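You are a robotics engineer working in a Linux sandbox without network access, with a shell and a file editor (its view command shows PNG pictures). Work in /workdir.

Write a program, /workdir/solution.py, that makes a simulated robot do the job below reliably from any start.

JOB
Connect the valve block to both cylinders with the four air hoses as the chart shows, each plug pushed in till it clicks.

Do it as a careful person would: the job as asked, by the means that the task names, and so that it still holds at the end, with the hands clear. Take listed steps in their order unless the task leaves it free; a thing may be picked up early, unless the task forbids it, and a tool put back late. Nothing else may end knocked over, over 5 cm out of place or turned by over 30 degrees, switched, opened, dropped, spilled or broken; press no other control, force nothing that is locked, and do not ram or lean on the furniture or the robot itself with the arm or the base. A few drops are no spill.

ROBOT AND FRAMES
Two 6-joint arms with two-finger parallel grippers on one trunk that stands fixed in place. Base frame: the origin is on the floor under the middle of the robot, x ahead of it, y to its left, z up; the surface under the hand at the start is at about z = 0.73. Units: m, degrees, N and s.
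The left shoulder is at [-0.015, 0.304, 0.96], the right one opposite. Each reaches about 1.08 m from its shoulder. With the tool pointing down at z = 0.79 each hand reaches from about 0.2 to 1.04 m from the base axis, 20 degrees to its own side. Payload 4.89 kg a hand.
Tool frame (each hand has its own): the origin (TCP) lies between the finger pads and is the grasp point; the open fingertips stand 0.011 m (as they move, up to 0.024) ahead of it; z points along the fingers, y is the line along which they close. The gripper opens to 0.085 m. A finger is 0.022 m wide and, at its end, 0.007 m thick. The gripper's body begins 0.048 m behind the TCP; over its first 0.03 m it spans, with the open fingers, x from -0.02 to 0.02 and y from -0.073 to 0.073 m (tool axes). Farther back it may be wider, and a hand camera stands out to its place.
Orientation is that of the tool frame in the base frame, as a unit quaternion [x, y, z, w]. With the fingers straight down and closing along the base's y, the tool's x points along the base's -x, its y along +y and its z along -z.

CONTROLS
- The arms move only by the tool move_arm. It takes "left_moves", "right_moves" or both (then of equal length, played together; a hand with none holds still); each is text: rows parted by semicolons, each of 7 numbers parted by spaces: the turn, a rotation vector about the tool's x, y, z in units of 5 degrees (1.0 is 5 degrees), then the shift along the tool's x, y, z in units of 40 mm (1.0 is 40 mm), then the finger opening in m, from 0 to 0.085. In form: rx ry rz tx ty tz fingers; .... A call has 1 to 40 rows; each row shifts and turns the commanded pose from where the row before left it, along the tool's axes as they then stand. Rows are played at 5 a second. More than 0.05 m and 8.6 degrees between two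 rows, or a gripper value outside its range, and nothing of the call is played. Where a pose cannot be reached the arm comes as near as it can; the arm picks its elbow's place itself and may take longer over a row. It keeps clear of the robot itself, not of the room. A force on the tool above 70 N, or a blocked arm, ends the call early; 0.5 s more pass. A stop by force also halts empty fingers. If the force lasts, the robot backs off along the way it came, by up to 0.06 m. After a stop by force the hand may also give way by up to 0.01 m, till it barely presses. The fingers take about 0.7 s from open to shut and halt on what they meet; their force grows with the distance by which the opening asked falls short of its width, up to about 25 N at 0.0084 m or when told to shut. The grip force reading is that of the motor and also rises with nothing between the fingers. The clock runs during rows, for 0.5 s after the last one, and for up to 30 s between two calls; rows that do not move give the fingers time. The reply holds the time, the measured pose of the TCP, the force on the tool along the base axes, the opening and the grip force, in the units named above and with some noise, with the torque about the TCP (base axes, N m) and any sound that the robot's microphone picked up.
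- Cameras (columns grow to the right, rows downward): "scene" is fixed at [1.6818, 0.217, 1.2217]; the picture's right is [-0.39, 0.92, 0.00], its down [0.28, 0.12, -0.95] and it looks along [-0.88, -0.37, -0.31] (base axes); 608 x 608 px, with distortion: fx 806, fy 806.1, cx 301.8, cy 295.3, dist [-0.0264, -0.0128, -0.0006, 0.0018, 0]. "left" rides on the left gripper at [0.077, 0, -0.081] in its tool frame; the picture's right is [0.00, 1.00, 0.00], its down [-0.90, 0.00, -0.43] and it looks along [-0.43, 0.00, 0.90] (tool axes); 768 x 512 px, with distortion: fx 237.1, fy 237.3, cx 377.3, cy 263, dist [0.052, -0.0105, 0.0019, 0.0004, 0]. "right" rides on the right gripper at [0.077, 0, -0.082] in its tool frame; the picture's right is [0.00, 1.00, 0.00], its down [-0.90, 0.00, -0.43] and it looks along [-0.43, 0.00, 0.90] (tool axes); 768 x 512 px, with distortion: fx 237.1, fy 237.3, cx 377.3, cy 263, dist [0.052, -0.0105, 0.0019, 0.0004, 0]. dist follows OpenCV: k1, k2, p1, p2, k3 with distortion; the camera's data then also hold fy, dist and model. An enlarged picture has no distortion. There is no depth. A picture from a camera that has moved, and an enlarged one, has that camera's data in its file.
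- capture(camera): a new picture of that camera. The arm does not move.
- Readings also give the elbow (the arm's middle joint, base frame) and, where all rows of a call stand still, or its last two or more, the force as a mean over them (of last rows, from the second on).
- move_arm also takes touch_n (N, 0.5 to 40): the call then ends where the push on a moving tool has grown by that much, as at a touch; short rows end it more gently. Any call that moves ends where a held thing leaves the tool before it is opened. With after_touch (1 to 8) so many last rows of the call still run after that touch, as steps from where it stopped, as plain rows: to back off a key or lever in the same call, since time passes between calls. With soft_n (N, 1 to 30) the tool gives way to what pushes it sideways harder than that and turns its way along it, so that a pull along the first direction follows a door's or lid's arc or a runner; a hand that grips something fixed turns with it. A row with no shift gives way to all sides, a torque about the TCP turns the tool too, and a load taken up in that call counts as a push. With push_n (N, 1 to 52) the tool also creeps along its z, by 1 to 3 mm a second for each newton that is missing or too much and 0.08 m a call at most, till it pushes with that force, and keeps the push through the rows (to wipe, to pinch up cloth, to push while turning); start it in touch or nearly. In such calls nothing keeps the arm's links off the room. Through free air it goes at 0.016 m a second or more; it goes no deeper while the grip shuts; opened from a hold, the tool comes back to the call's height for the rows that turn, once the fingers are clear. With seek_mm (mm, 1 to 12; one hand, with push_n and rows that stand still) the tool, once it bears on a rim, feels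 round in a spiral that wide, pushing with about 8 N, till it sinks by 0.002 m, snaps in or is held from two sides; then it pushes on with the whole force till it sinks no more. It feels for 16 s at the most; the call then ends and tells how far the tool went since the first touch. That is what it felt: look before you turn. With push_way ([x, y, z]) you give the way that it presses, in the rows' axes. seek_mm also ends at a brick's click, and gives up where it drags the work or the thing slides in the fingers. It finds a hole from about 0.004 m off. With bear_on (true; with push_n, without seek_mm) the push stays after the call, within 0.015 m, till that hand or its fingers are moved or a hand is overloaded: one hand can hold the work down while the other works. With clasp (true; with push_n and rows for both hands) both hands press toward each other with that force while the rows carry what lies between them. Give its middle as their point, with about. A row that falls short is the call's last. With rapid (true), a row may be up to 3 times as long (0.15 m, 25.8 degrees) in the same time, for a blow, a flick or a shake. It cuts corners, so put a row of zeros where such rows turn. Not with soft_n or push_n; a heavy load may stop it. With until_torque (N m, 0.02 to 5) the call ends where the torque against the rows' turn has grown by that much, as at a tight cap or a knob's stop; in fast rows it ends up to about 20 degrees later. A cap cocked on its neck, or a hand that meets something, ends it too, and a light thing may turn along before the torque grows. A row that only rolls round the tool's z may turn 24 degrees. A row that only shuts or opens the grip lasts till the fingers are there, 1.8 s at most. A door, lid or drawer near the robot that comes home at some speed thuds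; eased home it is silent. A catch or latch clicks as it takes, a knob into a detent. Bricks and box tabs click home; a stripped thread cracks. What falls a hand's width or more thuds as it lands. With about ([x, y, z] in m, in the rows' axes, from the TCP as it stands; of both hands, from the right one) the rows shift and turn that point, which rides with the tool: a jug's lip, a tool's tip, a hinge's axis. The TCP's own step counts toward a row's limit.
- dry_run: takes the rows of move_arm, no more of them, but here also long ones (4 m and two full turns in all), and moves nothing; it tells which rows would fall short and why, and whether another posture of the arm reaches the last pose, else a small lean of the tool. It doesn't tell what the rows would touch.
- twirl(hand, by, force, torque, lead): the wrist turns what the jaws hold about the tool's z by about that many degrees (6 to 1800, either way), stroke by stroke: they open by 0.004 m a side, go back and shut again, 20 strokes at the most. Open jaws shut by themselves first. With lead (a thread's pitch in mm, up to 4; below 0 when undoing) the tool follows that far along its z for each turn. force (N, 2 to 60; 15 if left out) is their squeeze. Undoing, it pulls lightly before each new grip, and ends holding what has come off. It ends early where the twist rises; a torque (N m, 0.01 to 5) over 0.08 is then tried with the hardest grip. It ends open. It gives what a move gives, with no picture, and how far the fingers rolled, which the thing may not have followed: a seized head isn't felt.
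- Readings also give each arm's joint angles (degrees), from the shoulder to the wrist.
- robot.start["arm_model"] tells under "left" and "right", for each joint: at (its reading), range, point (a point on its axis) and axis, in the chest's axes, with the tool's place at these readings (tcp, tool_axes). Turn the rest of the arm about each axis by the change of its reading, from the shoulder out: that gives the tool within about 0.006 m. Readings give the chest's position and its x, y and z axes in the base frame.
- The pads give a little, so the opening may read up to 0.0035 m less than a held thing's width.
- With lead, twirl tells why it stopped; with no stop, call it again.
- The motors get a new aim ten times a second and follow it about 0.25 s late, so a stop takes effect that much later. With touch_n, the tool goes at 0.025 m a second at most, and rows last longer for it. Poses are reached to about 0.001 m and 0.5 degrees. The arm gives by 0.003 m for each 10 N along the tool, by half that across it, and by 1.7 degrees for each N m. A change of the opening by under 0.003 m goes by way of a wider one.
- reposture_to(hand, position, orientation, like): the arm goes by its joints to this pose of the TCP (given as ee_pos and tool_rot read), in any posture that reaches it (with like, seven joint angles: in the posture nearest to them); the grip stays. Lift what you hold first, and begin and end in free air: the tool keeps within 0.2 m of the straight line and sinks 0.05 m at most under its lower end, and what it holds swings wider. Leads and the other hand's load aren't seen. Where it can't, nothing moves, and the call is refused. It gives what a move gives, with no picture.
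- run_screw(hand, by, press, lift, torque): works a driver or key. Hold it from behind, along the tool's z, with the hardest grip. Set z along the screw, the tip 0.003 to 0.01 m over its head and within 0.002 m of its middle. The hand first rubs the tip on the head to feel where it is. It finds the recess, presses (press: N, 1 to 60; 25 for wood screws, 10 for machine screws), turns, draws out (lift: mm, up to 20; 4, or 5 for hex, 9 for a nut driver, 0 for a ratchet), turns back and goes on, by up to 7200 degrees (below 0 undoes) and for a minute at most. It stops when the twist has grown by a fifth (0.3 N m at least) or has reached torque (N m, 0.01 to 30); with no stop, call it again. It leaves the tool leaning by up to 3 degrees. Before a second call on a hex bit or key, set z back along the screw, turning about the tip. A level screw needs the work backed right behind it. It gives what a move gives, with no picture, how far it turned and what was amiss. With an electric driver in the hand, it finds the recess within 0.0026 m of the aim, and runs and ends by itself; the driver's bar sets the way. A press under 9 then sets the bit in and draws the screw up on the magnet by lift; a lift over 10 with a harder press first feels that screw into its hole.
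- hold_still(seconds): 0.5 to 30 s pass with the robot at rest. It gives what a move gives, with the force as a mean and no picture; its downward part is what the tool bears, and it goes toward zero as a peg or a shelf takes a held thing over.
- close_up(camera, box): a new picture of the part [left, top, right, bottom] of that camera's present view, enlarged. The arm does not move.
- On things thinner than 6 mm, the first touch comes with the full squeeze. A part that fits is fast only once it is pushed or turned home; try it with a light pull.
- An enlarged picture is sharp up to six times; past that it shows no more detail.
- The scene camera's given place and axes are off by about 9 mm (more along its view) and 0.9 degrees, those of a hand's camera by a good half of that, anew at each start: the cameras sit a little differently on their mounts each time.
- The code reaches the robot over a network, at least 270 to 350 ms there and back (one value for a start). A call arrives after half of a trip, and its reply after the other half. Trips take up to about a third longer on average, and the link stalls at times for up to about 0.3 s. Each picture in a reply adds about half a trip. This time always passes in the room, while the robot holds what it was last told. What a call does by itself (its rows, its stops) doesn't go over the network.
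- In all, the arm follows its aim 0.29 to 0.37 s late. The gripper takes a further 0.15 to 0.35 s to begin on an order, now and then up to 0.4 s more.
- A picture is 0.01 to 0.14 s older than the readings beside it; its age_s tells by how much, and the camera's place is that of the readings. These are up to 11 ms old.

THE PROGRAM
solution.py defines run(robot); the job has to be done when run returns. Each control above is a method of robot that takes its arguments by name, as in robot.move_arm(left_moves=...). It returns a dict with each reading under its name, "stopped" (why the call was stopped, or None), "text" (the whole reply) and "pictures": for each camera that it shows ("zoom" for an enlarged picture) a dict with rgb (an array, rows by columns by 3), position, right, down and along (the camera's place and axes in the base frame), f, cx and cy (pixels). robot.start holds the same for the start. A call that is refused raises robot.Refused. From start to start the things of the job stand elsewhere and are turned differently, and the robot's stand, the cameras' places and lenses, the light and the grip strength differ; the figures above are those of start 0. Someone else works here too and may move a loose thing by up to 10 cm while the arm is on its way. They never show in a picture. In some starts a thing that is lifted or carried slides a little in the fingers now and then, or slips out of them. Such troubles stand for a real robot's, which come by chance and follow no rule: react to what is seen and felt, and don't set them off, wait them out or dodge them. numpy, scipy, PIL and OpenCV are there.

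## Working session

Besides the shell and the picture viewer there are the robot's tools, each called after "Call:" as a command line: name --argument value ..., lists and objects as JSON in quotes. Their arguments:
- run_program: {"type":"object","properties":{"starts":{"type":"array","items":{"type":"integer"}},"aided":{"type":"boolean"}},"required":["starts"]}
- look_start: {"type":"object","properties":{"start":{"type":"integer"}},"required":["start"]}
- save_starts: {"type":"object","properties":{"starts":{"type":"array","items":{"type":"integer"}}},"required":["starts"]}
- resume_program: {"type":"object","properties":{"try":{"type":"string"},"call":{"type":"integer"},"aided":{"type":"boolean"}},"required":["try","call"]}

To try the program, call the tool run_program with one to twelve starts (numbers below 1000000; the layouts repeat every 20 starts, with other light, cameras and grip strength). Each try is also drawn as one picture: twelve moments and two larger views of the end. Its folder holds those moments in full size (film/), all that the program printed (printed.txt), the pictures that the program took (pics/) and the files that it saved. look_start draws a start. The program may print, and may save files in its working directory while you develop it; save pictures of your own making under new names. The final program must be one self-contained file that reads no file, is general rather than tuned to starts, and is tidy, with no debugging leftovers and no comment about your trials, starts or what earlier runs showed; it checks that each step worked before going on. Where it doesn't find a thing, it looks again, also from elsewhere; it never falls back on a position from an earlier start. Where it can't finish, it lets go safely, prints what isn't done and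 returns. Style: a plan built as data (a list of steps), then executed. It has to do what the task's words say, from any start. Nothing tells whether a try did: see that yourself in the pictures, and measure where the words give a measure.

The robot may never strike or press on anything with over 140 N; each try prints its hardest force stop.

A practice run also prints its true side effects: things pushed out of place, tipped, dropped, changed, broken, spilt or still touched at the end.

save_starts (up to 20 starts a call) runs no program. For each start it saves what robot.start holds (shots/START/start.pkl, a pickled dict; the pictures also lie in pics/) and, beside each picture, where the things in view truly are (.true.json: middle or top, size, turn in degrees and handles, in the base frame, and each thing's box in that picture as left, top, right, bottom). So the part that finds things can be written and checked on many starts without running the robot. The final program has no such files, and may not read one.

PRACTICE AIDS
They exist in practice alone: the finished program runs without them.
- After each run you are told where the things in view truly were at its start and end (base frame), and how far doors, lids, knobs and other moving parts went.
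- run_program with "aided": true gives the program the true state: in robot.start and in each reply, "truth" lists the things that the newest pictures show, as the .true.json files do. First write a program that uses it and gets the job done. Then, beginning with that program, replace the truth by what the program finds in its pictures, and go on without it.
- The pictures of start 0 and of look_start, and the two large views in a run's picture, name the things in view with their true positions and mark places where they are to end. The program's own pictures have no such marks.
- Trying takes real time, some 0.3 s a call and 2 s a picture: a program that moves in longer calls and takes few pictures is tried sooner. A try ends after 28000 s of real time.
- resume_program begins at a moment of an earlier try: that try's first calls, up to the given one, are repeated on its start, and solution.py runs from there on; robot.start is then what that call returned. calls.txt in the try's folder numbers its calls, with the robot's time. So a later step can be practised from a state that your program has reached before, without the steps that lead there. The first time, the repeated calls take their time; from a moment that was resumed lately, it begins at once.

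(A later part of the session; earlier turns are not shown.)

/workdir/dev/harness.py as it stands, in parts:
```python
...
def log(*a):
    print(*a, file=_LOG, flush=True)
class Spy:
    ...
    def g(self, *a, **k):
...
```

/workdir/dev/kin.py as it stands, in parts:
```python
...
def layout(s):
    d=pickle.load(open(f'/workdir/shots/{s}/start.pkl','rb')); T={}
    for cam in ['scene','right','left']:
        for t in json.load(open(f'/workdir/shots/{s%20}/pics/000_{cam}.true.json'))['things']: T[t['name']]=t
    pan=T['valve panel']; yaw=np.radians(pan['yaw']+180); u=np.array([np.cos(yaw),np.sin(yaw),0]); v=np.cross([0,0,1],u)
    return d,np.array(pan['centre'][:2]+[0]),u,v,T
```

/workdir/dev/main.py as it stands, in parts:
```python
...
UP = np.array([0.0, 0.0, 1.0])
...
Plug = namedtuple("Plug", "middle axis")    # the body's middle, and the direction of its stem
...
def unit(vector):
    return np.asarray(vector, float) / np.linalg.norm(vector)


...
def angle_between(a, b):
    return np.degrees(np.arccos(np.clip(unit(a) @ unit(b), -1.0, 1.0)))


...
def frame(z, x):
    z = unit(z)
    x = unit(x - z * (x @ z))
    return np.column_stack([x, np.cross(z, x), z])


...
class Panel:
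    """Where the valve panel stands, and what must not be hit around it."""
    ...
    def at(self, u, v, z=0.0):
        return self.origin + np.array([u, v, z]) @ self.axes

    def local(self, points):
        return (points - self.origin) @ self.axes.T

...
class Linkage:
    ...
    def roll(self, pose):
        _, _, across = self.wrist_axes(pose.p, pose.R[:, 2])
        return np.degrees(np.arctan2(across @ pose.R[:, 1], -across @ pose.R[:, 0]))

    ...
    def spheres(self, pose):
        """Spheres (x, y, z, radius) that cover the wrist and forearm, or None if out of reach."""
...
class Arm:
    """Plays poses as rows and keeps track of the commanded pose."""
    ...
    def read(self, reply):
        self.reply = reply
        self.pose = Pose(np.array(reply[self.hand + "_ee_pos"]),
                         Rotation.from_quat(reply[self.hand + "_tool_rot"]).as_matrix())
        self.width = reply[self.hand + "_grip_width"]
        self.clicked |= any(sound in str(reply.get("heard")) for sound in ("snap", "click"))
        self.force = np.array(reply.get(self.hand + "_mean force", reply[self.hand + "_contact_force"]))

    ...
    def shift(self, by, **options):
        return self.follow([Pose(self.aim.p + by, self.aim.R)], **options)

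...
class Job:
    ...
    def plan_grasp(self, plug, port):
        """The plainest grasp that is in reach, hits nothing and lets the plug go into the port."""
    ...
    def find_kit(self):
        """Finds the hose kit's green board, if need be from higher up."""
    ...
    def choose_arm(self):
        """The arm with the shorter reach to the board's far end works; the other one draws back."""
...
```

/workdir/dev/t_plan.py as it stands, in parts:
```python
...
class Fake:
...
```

Call:
run_program --starts '[21,25,27,36]' --aided true

```text
start 21: the program ran to its end; ended at 838 s after 383 calls; force stops 0; side effects: none; picture: runs/020_start21/film.png
truly, at the start (base frame, m): red air hose middle [0.75, 0.401, 0.744]; red hose plug middle [0.845, 0.498, 0.747], turned 160.0 degrees; red hose plug middle [0.655, 0.304, 0.747], turned -56.0 degrees; blue air hose middle [0.718, 0.433, 0.744]; blue hose plug middle [0.812, 0.53, 0.747], turned -55.0 degrees; blue hose plug middle [0.623, 0.336, 0.747], turned 174.0 degrees; yellow air hose middle [0.466, 0.175, 0.744]; yellow hose plug middle [0.561, 0.272, 0.747], turned -175.0 degrees; yellow hose plug middle [0.372, 0.078, 0.747], turned -55.0 degrees; white air hose middle [0.499, 0.144, 0.744]; white hose plug middle [0.593, 0.241, 0.747], turned -49.0 degrees; white hose plug middle [0.404, 0.047, 0.747], turned 150.0 degrees; hose chart middle [0.816, 0.078, 0.903], turned -136.0 degrees; valve panel middle [0.7, 0.199, 0.762], turned -134.0 degrees; hose kit board middle [0.659, 0.239, 0.735], turned -134.0 degrees
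truly, at the end (base frame, m): red air hose middle [0.865, 0.227, 0.82]; red hose plug middle [0.885, 0.241, 0.74], turned 162.0 degrees; red hose plug middle [0.835, 0.277, 0.794], turned 137.0 degrees; blue air hose middle [0.758, 0.257, 0.861]; blue hose plug middle [0.796, 0.314, 0.794], turned 5.0 degrees; blue hose plug middle [0.717, 0.208, 0.794], turned 66.0 degrees; yellow air hose middle [0.647, 0.137, 0.861]; yellow hose plug middle [0.692, 0.182, 0.794], turned 2.0 degrees; yellow hose plug middle [0.587, 0.099, 0.794], turned 138.0 degrees; white air hose middle [0.654, 0.121, 0.86]; white hose plug middle [0.666, 0.156, 0.794], turned 3.0 degrees; white hose plug middle [0.626, 0.062, 0.794], turned 139.0 degrees; hose kit board middle [0.659, 0.239, 0.735], turned -134.0 degrees; valve panel middle [0.7, 0.198, 0.762], turned -134.0 degrees; hose chart middle [0.816, 0.078, 0.903], turned -136.0 degrees
Not done: red hose in port 1
calls 383 sim 838 s real 1282 s

start 25: the program ran to its end; ended at 2880 s after 1184 calls; force stops 0; side effects: none; picture: runs/020_start25/film.png
truly, at the start (base frame, m): red air hose middle [0.821, -0.241, 0.744]; red hose plug middle [0.956, -0.238, 0.747], turned 116.0 degrees; red hose plug middle [0.686, -0.244, 0.747], turned -101.0 degrees; blue air hose middle [0.82, -0.196, 0.744]; blue hose plug middle [0.955, -0.193, 0.747], turned -99.0 degrees; blue hose plug middle [0.684, -0.199, 0.747], turned 129.0 degrees; yellow air hose middle [0.46, -0.204, 0.744]; yellow hose plug middle [0.596, -0.201, 0.747], turned 141.0 degrees; yellow hose plug middle [0.325, -0.208, 0.747], turned -99.0 degrees; white air hose middle [0.461, -0.249, 0.744]; white hose plug middle [0.597, -0.246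, 0.747], turned -94.0 degrees; white hose plug middle [0.326, -0.253, 0.747], turned 106.0 degrees; hose chart middle [0.589, -0.515, 0.903], turned -178.0 degrees; hose kit board middle [0.642, -0.293, 0.735], turned -179.0 degrees; valve panel middle [0.644, -0.351, 0.762], turned -179.0 degrees
truly, at the end (base frame, m): red air hose middle [0.851, -0.362, 0.743]; red hose plug middle [0.778, -0.448, 0.737], turned -72.0 degrees; red hose plug middle [0.857, -0.231, 0.747], turned -171.0 degrees; blue air hose middle [0.832, -0.39, 0.823]; blue hose plug middle [0.818, -0.437, 0.743], turned 83.0 degrees; blue hose plug middle [0.793, -0.335, 0.794], turned 137.0 degrees; yellow air hose middle [0.563, -0.351, 0.861]; yellow hose plug middle [0.625, -0.356, 0.794], turned -39.0 degrees; yellow hose plug middle [0.493, -0.342, 0.794], turned 93.0 degrees; white air hose middle [0.551, -0.381, 0.864]; white hose plug middle [0.59, -0.357, 0.794], turned -29.0 degrees; white hose plug middle [0.494, -0.397, 0.794], turned 94.0 degrees; hose kit board middle [0.642, -0.293, 0.735], turned -179.0 degrees; valve panel middle [0.643, -0.351, 0.762], turned -179.0 degrees; hose chart middle [0.589, -0.515, 0.903], turned -178.0 degrees
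Not done: red hose in port A, red hose in port 1, blue hose in port 2
calls 1184 sim 2880 s real 4053 s

start 27: the program ran to its end; ended at 920 s after 382 calls; force stops 0; side effects: none; picture: runs/020_start27/film.png
truly, at the start (base frame, m): red air hose middle [0.738, 0.391, 0.744]; red hose plug middle [0.839, 0.481, 0.747], turned 156.0 degrees; red hose plug middle [0.636, 0.302, 0.747], turned -61.0 degrees; blue air hose middle [0.708, 0.425, 0.744]; blue hose plug middle [0.809, 0.515, 0.747], turned -59.0 degrees; blue hose plug middle [0.606, 0.335, 0.747], turned 170.0 degrees; yellow air hose middle [0.438, 0.187, 0.744]; yellow hose plug middle [0.54, 0.277, 0.747], turned -179.0 degrees; yellow hose plug middle [0.336, 0.097, 0.747], turned -59.0 degrees; white air hose middle [0.468, 0.153, 0.744]; white hose plug middle [0.569, 0.243, 0.747], turned -54.0 degrees; white hose plug middle [0.366, 0.063, 0.747], turned 146.0 degrees; hose chart middle [0.741, 0.003, 0.903], turned -132.0 degrees; valve panel middle [0.673, 0.193, 0.762], turned -139.0 degrees; hose kit board middle [0.635, 0.236, 0.735], turned -139.0 degrees
truly, at the end (base frame, m): red air hose middle [0.764, 0.234, 0.865]; red hose plug middle [0.813, 0.261, 0.794], turned -50.0 degrees; red hose plug middle [0.717, 0.225, 0.794], turned 81.0 degrees; blue air hose middle [0.791, 0.257, 0.84]; blue hose plug middle [0.809, 0.291, 0.791], turned 171.0 degrees; blue hose plug middle [0.777, 0.301, 0.794], turned 133.0 degrees; yellow air hose middle [0.614, 0.14, 0.86]; yellow hose plug middle [0.663, 0.177, 0.794], turned -4.0 degrees; yellow hose plug middle [0.553, 0.102, 0.794], turned 135.0 degrees; white air hose middle [0.621, 0.11, 0.864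]; white hose plug middle [0.636, 0.153, 0.794], turned 7.0 degrees; white hose plug middle [0.588, 0.062, 0.794], turned 134.0 degrees; hose kit board middle [0.635, 0.236, 0.735], turned -139.0 degrees; valve panel middle [0.673, 0.193, 0.762], turned -139.0 degrees; hose chart middle [0.741, 0.003, 0.903], turned -132.0 degrees
Not done: blue hose in port 2
calls 382 sim 920 s real 1403 s

start 36: the program ran to its end; ended at 976 s after 447 calls; force stops 0; side effects: none; picture: runs/020_start36/film.png
truly, at the start (base frame, m): red air hose middle [0.723, 0.338, 0.744]; red hose plug middle [0.82, 0.433, 0.747], turned 159.0 degrees; red hose plug middle [0.626, 0.244, 0.747], turned -58.0 degrees; blue air hose middle [0.691, 0.37, 0.744]; blue hose plug middle [0.788, 0.465, 0.747], turned -56.0 degrees; blue hose plug middle [0.594, 0.276, 0.747], turned 172.0 degrees; yellow air hose middle [0.434, 0.119, 0.744]; yellow hose plug middle [0.531, 0.213, 0.747], turned -176.0 degrees; yellow hose plug middle [0.337, 0.024, 0.747], turned -56.0 degrees; white air hose middle [0.466, 0.086, 0.744]; white hose plug middle [0.562, 0.181, 0.747], turned -51.0 degrees; white hose plug middle [0.369, -0.008, 0.747], turned 149.0 degrees; hose chart middle [0.803, 0.06, 0.903], turned -135.0 degrees; valve panel middle [0.668, 0.137, 0.762], turned -136.0 degrees; hose kit board middle [0.628, 0.178, 0.735], turned -136.0 degrees
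truly, at the end (base frame, m): red air hose middle [0.721, 0.198, 0.807]; red hose plug middle [0.805, 0.212, 0.794], turned -48.0 degrees; red hose plug middle [0.605, 0.213, 0.75], turned 78.0 degrees; blue air hose middle [0.739, 0.206, 0.825]; blue hose plug middle [0.82, 0.256, 0.755], turned 53.0 degrees; blue hose plug middle [0.685, 0.145, 0.794], turned 45.0 degrees; yellow air hose middle [0.611, 0.081, 0.861]; yellow hose plug middle [0.659, 0.12, 0.794], turned -1.0 degrees; yellow hose plug middle [0.553, 0.04, 0.794], turned 137.0 degrees; white air hose middle [0.621, 0.052, 0.864]; white hose plug middle [0.633, 0.095, 0.794], turned 36.0 degrees; white hose plug middle [0.59, 0.002, 0.794], turned 136.0 degrees; hose kit board middle [0.628, 0.178, 0.735], turned -136.0 degrees; valve panel middle [0.668, 0.137, 0.762], turned -136.0 degrees; hose chart middle [0.803, 0.06, 0.903], turned -135.0 degrees
Not done: red hose in port 1, blue hose in port B
calls 447 sim 976 s real 1462 s
```

```bash
cd /workdir; for s in 21 25 27 36; do echo == $s; python3 - <<E
import re
L=open('runs/020_start$s/log.txt').read().splitlines()
out=[];want=False;last=None;cnt=0
for l in L:
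    if 'INJECT' in l: out.append(l.strip()); want=True
    elif l.strip().startswith('truth') and want: out.append('    '+re.sub(r'\s+',' ',l.strip()).replace('.,',',').replace('.]',']')); want=False
    elif 'DONE' in l: out.append(l)
    elif l.startswith('The ') and 'left the tool' not in l:
        if out[-1].startswith(l): out[-1]+='+'
        else: out.append(l)
print('\n'.join(out))
E
done
```

```text
== 21
INJECT drop at 1.00 [149.  -24.3  66.9]
    truth [(([161, -84, -45]), ([ 97, -21, -14])), (([ 1, 93, -32]), ([-60, 68, -41]))]
#49 t=102 DONE red A
The red plug for port 1: no red plug can be seen and reached.
The red plug for port 1: the plug has moved.
The red plug for port 1: no red plug can be seen and reached.+
#124 t=269 DONE white C
#144 t=316 DONE white 4
INJECT drop at 0.61 [205.4  77.9  50.9]
    truth [(([228, 49, -33]), ([ 92, 9, -38])), (([ 15, 154, -38]), ([-59, 81, 0]))]
#181 t=392 DONE blue B
#201 t=435 DONE blue 2
#221 t=482 DONE yellow D
INJECT drop at 0.32 [-23.6  87.2  37.3]
    truth [(([ 15, 95, -33]), ([ 60, 71, -37])), (([-150, 11, 13]), ([ 0, 0, -100]))]
INJECT drop at 0.13 [ 9.  83.3 31.3]
    truth [(([ 25, 80, -33]), ([ 70, 61, -37])), (([-150, 11, 13]), ([ 0, 0, -100]))]
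INJECT drop at 0.55 [ 3.5 48.6 63.1]
    truth [(([ 44, 52, -26]), ([ 93, 25, -28])), (([-150, 11, 13]), ([ 0, 0, -100]))]
INJECT drop at 0.49 [12.8 48.6 62.4]
    truth [(([ 157, -105, -42]), ([ 66, 36, -66])), (([151, -42, 13]), ([ 0, 0, -100]))]
The red plug for port 1: no red plug can be seen and reached.+++
#380 t=832 DONE yellow 3
== 25
INJECT drop at 1.00 [149.6 -23.2  66. ]
    truth [(([ 138, -100, -46]), ([-100, -2, -5])), (([219, 112, -37]), ([-16, 99, 0]))]
The red plug for port A: no red plug can be seen and reached.++
The red plug for port 1: no red plug can be seen and reached.+++
#448 t=1088 DONE white C
#468 t=1129 DONE white 4
INJECT drop at 1.00 [150.3  29.9  66.1]
    truth [(([162, -61, 7]), ([-81, -59, 0])), (([135, 163, -37]), ([-56, 83, 0]))]
INJECT drop at 0.27 [165.  -26.8  62.4]
    truth [(([189, -78, -37]), ([-59, -79, -19])), (([137, 160, -37]), ([-50, 87, 0]))]
#523 t=1252 DONE blue B
The blue plug for port 2: no blue plug can be seen and reached.+++
INJECT drop at 0.57 [-214.    87.6   46.2]
    truth [(([ -8, 157, -36]), ([67, 73, -9])), (([-232, 53, -33]), ([-96, -2, -29]))]
#623 t=1493 DONE yellow D
INJECT drop at 0.02 [-18.1 111.1  25.8]
    truth [(([ -6, 113, -32]), ([ 36, 85, -38])), (([-148, 13, 14]), ([ 0, 0, -100]))]
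#661 t=1572 DONE yellow 3
The red plug for port A: no red plug can be seen and reached.+++
The red plug for port 1: no red plug can be seen and reached.+++
The blue plug for port 2: no blue plug can be seen and reached.+++
== 27
#31 t=71 DONE red A
INJECT drop at 0.87 [50.9 19.5 64.5]
    truth [(([150, -43, 13]), ([ 0, 0, -100])), (([ -6, 46, -20]), ([-44, 70, -56]))]
#69 t=152 DONE red 1
#89 t=198 DONE white C
#112 t=248 DONE white 4
INJECT drop at 1.00 [150.   28.6  66.5]
    truth [(([167, -26, 6]), ([92, 39, 0])), (([ 15, 134, -34]), ([-26, 92, -28]))]
#150 t=334 DONE blue B
The blue plug for port 2: no blue plug can be seen and reached.+++
#260 t=612 DONE yellow D
#280 t=657 DONE yellow 3
The blue plug for port 2: no blue plug can be seen and reached.+++
== 36
#31 t=70 DONE red A
INJECT drop at 0.40 [48.3 63.4 43.4]
    truth [(([151, -43, 12]), ([ 0, 0, -100])), (([-11, 73, -32]), ([-72, 57, -39]))]
INJECT drop at 0.27 [ 3.6 61.9 56.6]
    truth [(([151, -43, 12]), ([ 0, 0, -100])), (([ 5, 86, -34]), ([-62, 74, -27]))]
INJECT drop at 0.91 [49.5 18.3 61.9]
    truth [(([151, -43, 12]), ([ 0, 0, -100])), (([ -6, 43, -20]), ([-40, 72, -56]))]
INJECT drop at 0.04 [-0.8 67.4 63.2]
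    truth [(([-48, 105, -38]), ([100, 1, 0])), (([-311, 106, -38]), ([-100, -1, 0]))]
#123 t=252 DONE white C
#146 t=304 DONE white 4
INJECT drop at 0.33 [251.1 115.5  33.5]
    truth [(([275, 86, -38]), ([100, -2, 0])), (([ 23, 150, -38]), ([-86, 52, 0]))]
INJECT drop at 0.78 [177.1  45.   55.9]
    truth [(([210, -13, -26]), ([ 73, -32, -61])), (([ 22, 142, -38]), ([-64, 77, 0]))]
INJECT drop at 0.79 [166.3  19.6  59.6]
    truth [(([220, -24, -28]), ([ 83, 4, -56])), (([ 34, 111, -38]), ([-49, 87, 0]))]
The blue plug for port B: the fingers did not get hold of the plug.
The blue plug for port 2: the fingers did not get hold of the plug.+++
#286 t=608 DONE yellow D
#306 t=652 DONE yellow 3
The red plug for port 1: the fingers did not get hold of the plug.+++
The blue plug for port B: the fingers did not get hold of the plug.+++
The blue plug for port 2: the fingers did not get hold of the plug.
#444 t=971 DONE blue 2
```

```bash
cd /workdir; grep -n -B14 -m1 "did not get hold" runs/020_start36/log.txt | cut -c1-190; echo ...; grep -A12 -m1 "#306 t" runs/020_start36/log.txt | cut -c1-190; echo; sed -n '/INJECT drop at 0.91/,/INJECT drop at 0.04/p' runs/020_start36/log.txt | cut -c1-190 | head -30; echo == 25;  sed -n '/INJECT drop at 1.00/,/no red plug/p' runs/020_start25/log.txt | grep -v "truth\|track" | cut -c1-190 | head -16
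```

```text
162-   #194 MOVED blue air hose [19. 10. 12.]
163-   #195 MOVED blue air hose [-14. -41.  44.]
164-   INJECT drop at 0.79 [166.3  19.6  59.6]
165-   #196 MOVED blue air hose [ 22.  10. -56.]
166-  #200 TROUBLE in plug_in the held thing left the tool
167-The blue plug for port B: the held thing left the tool.
168-  #202 track 4 5 by [0. 0.] 0.00 at [0. 0.] 0.00 err [-0.3  0.7]
169-  #204 track 5 7 by [0. 0.] 0.00 at [0. 0.] 0.00 err [-0.3  0.7]
170-    truth [(([220., -24., -28.]), ([ 83,   4, -56])), (([ 34., 111., -38.]), ([-49,  87,   0]))]
171-  #204 loose blue ['[ 33. 111. -36.]']
172-  #205 look [ 32.8 111.  -37.7] ax[-49  87   6] err[-0.9  0.1 -0.1] ang 3 tilt 87/90 misfit 0.4 hose 0.61
173-  #207 look [ 33.5 111.5 -36.6] ax[-53  84  -3] err[-0.3  0.6  1. ] ang 3 tilt 89/90 misfit 0.4 hose 0.56
174-  #209 look [ 33.4 111.6 -36.9] ax[-52  85  -2] err[-0.4  0.7  0.7] ang 2 tilt 89/90 misfit 0.4 hose 0.51
175-   #210 move_arm {'touch_n': 8} the force on the tool changed by as much as was asked; the commanded p heard: None [] F [-0.2, -0.3, 1.6]
176:  #212 TROUBLE in plug_in the fingers did not get hold of the plug
...
#306 t=652 DONE yellow 3
  #308 track 3 3 by [0. 0.] 0.00 at [0. 0.] 0.00 err [-0.3  0.7]
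  #310 track 2 2 by [0. 0.] 0.00 at [0. 0.] 0.00 err [-0.3  0.7]
  #312 track 2 2 by [0. 0.] 0.00 at [0. 0.] 0.00 err [-0.3  0.7]
    truth [(([151., -43.,  12.]), ([   0,    0, -100])), (([ 22., 100., -34.]), ([-46,  84, -28]))]
  #312 loose red ['[ 21. 100. -34.]']
  #313 look [ 20.9  99.6 -34.3] ax[-60  67 -44] err[-1.6  0.  -0.8] ang 15 tilt 64/72 misfit 0.6 hose 0.42
  #315 look [ 22.1 100.7 -32.5] ax[-50  83 -25] err[-0.4  1.1  1.1] ang 2 tilt 75/72 misfit 0.9 hose 0.44
  #317 look [ 22.2 100.9 -32.8] ax[-49  84 -25] err[-0.2  1.3  0.8] ang 2 tilt 75/72 misfit 1.0 hose 0.42
   #318 move_arm {'touch_n': 8} the force on the tool changed by as much as was asked; the commanded p heard: None [] F [1.6, -0.5, 0.8]
  #320 TROUBLE in plug_in the fingers did not get hold of the plug
The red plug for port 1: the fingers did not get hold of the plug.
  #322 track 2 2 by [0. 0.] 0.00 at [0. 0.] 0.00 err [-0.3  0.7]

   INJECT drop at 0.91 [49.5 18.3 61.9]
   #81 MOVED red air hose [ -6.  -8. -14.]
   #84 MOVED red air hose [-3. -8. -4.]
   #85 MOVED red air hose [-20.  -2. -39.]
  #85 TROUBLE in plug_in the held thing left the tool
The red plug for port 1: the held thing left the tool.
  #87 track 6 7 by [0. 0.] 0.00 at [0. 0.] 0.00 err [-0.3  0.7]
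  #89 track 7 8 by [0. 0.] 0.00 at [0. 0.] 0.00 err [-0.3  0.7]
    truth [(([151., -43.,  12.]), ([   0,    0, -100])), (([ -6.,  43., -20.]), ([-40,  72, -56]))]
  #89 loose red ['[ -8.  44. -19.]']
  #90 look [ -8.5  43.2 -20.8] ax[-48  63 -61] err[-2.1  0.7 -1.2] ang 8 tilt 52/56 misfit 0.4 hose 0.43
  #92 look [ -7.2  43.8 -19.6] ax[-44  68 -58] err[-0.9  1.3 -0.1] ang 3 tilt 55/56 misfit 0.8 hose 0.43
  #94 look [ -7.2  43.7 -19.8] ax[-44  69 -58] err[-0.9  1.2 -0.2] ang 3 tilt 55/56 misfit 0.8 hose 0.38
  #96 took [-3.2 -0.  25.9] lean 45.1 w 0.0141
   #97 MOVED red air hose [-8.  8. 11.]
   #98 MOVED red air hose [ 3.  1. 17.]
   INJECT drop at 0.04 [-0.8 67.4 63.2]
== 25
   INJECT drop at 1.00 [149.6 -23.2  66. ]
   #25 MOVED red air hose [ 15.  -4. -28.]
   #27 MOVED red air hose [-14.  10.  14.]
   #28 MOVED red air hose [  8. -30. -81.]
   #28 move_arm {}  heard: thud [] F [-0.4, -0.9, 0.4]
  #29 TROUBLE in plug_in the held thing left the tool
The red plug for port A: the held thing left the tool.
  #33 loose red ['[217. 111. -38.]']
  #34 look [217.6 111.  -38.7] ax[-16  99   3] err[-1.4 -0.9 -2. ] ang 2 tilt 88/90 misfit 0.3 hose 0.62
  #36 look [217.6 111.4 -37.7] ax[-16  99   0] err[-1.4 -0.5 -1. ] ang 0 tilt 90/90 misfit 0.4 hose 0.57
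  #38 loose red ['[217. 112. -38.]']
  #39 look [217.7 111.6 -38. ] ax[-16  99   0] err[-1.3 -0.4 -1.2] ang 0 tilt 90/90 misfit 0.4 hose 0.59
  #41 look [217.1 111.6 -37. ] ax[-16  99   0] err[-1.9 -0.4 -0.3] ang 0 tilt 90/90 misfit 0.4 hose 0.58
  #41 loose red ['[217. 112. -36.]']
  #42 look [216.9 111.5 -37. ] ax[-16  99   1] err[-2.1 -0.4 -0.3] ang 0 tilt 90/90 misfit 0.4 hose 0.62
  #44 look [217.1 111.7 -36.8] ax[-16  99   0] err[-1.9 -0.3 -0.1] ang 0 tilt 90/90 misfit 0.4 hose 0.57
```

```bash
cd /workdir; sed -n '208,213p;316,321p' runs/020_start36/calls.txt | tr '\n' ';'; ls runs/020_start36/film; cat > dev/t_g.py <<'E'
import sys; exec(open('dev/t_plan.py').read().split('for s in map')[0])
def job(s):
    d,c,u,v,T=layout(s); rb=Fake(d); j=Job(rb); j.find_kit(); j.kit=j.panel=Panel(c+[0,0,.784],np.arctan2(u[1],u[0])); j.choose_arm(); return j
if __name__=='__main__':
  for s,port,seated,pos,ax in ((16,'B','AC4',(34,111,-37),(-49,87,0)),(16,'1','AC4D3',(22,100,-33),(-46,84,-28)),(5,'A','',(219,112,-37),(-16,99,0)),(7,'2','A1C4B',(167,-26,7),(92,39,0))):
    j=job(s); P=j.panel; j.seated={k:'x' for k in seated}; pl=Plug(P.at(*np.array(pos)/1000),unit(np.array(ax)@P.axes)); t=time.time(); g=j.plan_grasp(pl,port)
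    print(s,port,'%.0fs'%(time.time()-t),g and ('lean %.0f roll %.0f skew %.0f'%(angle_between(g.pose.R[:,2],-g.above),angle_between(g.above,frame(pl.axis,UP)[:,0]),90-angle_between(g.pose.R[:,1],pl.axis)),P.axes@g.pose.R[:,2],'wristroll %.0f'%j.arm.linkage.roll(g.pose),P.local(j.arm.linkage.spheres(g.pose)[:,:3])*1000))
E
python3 dev/t_g.py
```

```text
208 433.5 s move_arm;209 433.9 s close_up;210 439.1 s move_arm;211 440.4 s move_arm;212 442.0 s move_arm;213 445.1 s move_arm;316 672.1 s move_arm;317 672.5 s close_up;318 676.8 s move_arm;319 678.0 s move_arm;320 679.7 s move_arm;321 682.4 s move_arm;00_0s.png
01_41s.png
02_81s.png
03_124s.png
04_175s.png
05_243s.png
06_304s.png
07_422s.png
08_586s.png
09_725s.png
10_853s.png
11_976s.png
16 B 0s ('lean 45 roll 1 skew 0', array([-0.36,  0.61, -0.71]), 'wristroll 8', array([[129.67, -49.43, 151.67],
       [ 85.17,   5.96, 222.08],
       [189.65,  89.91, 222.08],
       [ 83.54, 221.98, 320.56],
       [-22.57, 354.04, 419.05]]))
16 1 0s ('lean 45 roll 1 skew 0', array([-0.25,  0.41, -0.88]), 'wristroll 9', array([[ 86.97,  -9.04, 198.57],
       [ 32.71,  60.09, 246.34],
       [138.15, 142.85, 246.34],
       [ 40.7 , 267.  , 362.5 ],
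       [-56.74, 391.14, 478.65]]))
5 A 1s None
7 2 1s None
```

```bash
cd /workdir; cat dev/main.py > solution.py; cat >> solution.py <<'E'

def run(robot):
    np.set_printoptions(precision=1, suppress=True)
    arm = Arm(robot, "left"); arm.opening = 0.03; p0 = arm.pose.p
    def show(t): print(t, (arm.pose.p - p0) * 1000, arm.reply["left_contact_force"], arm.force, arm.reply["left_wrist_torque"], arm.width, arm.reply.get("heard"), str(arm.reply["stopped"])[:30])
    print(p0, arm.reply["left_joint angles"])
    for i in range(6):
        arm.shift(-0.005 * UP, rest=3); show("down")
    robot.capture(camera="left"); robot.capture(camera="scene")
E
```

```text
(no output)
```

Call:
resume_program --try "020_start36" --call 209

```text
start 36: the program ran to its end; ended at 446 s after 8 calls; force stops 0; side effects: ap red b is still touched; ap red hose is still touched; picture: runs/021_start36/film.png
truly, at the start (base frame, m): red air hose middle [0.723, 0.338, 0.744]; red hose plug middle [0.82, 0.433, 0.747], turned 159.0 degrees; red hose plug middle [0.626, 0.244, 0.747], turned -58.0 degrees; blue air hose middle [0.691, 0.37, 0.744]; blue hose plug middle [0.788, 0.465, 0.747], turned -56.0 degrees; blue hose plug middle [0.594, 0.276, 0.747], turned 172.0 degrees; yellow air hose middle [0.434, 0.119, 0.744]; yellow hose plug middle [0.531, 0.213, 0.747], turned -176.0 degrees; yellow hose plug middle [0.337, 0.024, 0.747], turned -56.0 degrees; white air hose middle [0.466, 0.086, 0.744]; white hose plug middle [0.562, 0.181, 0.747], turned -51.0 degrees; white hose plug middle [0.369, -0.008, 0.747], turned 149.0 degrees; hose chart middle [0.803, 0.06, 0.903], turned -135.0 degrees; valve panel middle [0.668, 0.137, 0.762], turned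 -136.0 degrees; hose kit board middle [0.628, 0.178, 0.735], turned -136.0 degrees
truly, at the end (base frame, m): red air hose middle [0.725, 0.202, 0.804]; red hose plug middle [0.805, 0.212, 0.793], turned -48.0 degrees; red hose plug middle [0.616, 0.222, 0.747], turned 71.0 degrees; blue air hose middle [0.737, 0.229, 0.769]; blue hose plug middle [0.61, 0.241, 0.747], turned 75.0 degrees; yellow air hose middle [0.434, 0.119, 0.744]; yellow hose plug middle [0.531, 0.213, 0.747], turned -51.0 degrees; yellow hose plug middle [0.337, 0.024, 0.747], turned -71.0 degrees; white air hose middle [0.622, 0.052, 0.864]; white hose plug middle [0.633, 0.095, 0.793], turned 36.0 degrees; white hose plug middle [0.591, 0.002, 0.794], turned 136.0 degrees; hose kit board middle [0.628, 0.178, 0.735], turned -136.0 degrees; valve panel middle [0.668, 0.137, 0.762], turned -136.0 degrees; hose chart middle [0.803, 0.06, 0.903], turned -135.0 degrees
[0.6 0.2 0.8] [6.4, 51.3, 0.0, 66.9, 74.8, 93.4, -5.7]
down [-0.5  0.9 -5.7] [-0.1, 0.2, -0.4] [ 0.3  0.2 -0.3] [0.01, 0.0, 0.0] 0.0299 None None
down [-0.9  1.8 -9.7] [0.2, -0.6, 0.8] [-0.3  0.2  0.1] [0.0, -0.02, 0.01] 0.0299 None None
down [ -0.8   1.7 -14.8] [0.2, 0.0, -0.3] [ 0.   0.2 -0.2] [0.03, -0.01, -0.01] 0.0299 None None
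down [  1.    1.6 -18.1] [1.5, -0.1, 4.7] [ 1.8 -0.8  4.3] [-0.09, 0.02, 0.03] 0.0299 None None
down [  1.1   1.8 -18.4] [0.6, 0.2, 15.4] [ 0.3  0.3 15.4] [-0.3, 0.14, 0.06] 0.0305 None None
down [  1.1   1.9 -19. ] [-2.3, 2.4, 29.4] [-1.6  1.8 28.4] [-0.47, 0.44, 0.08] 0.0305 None None
```

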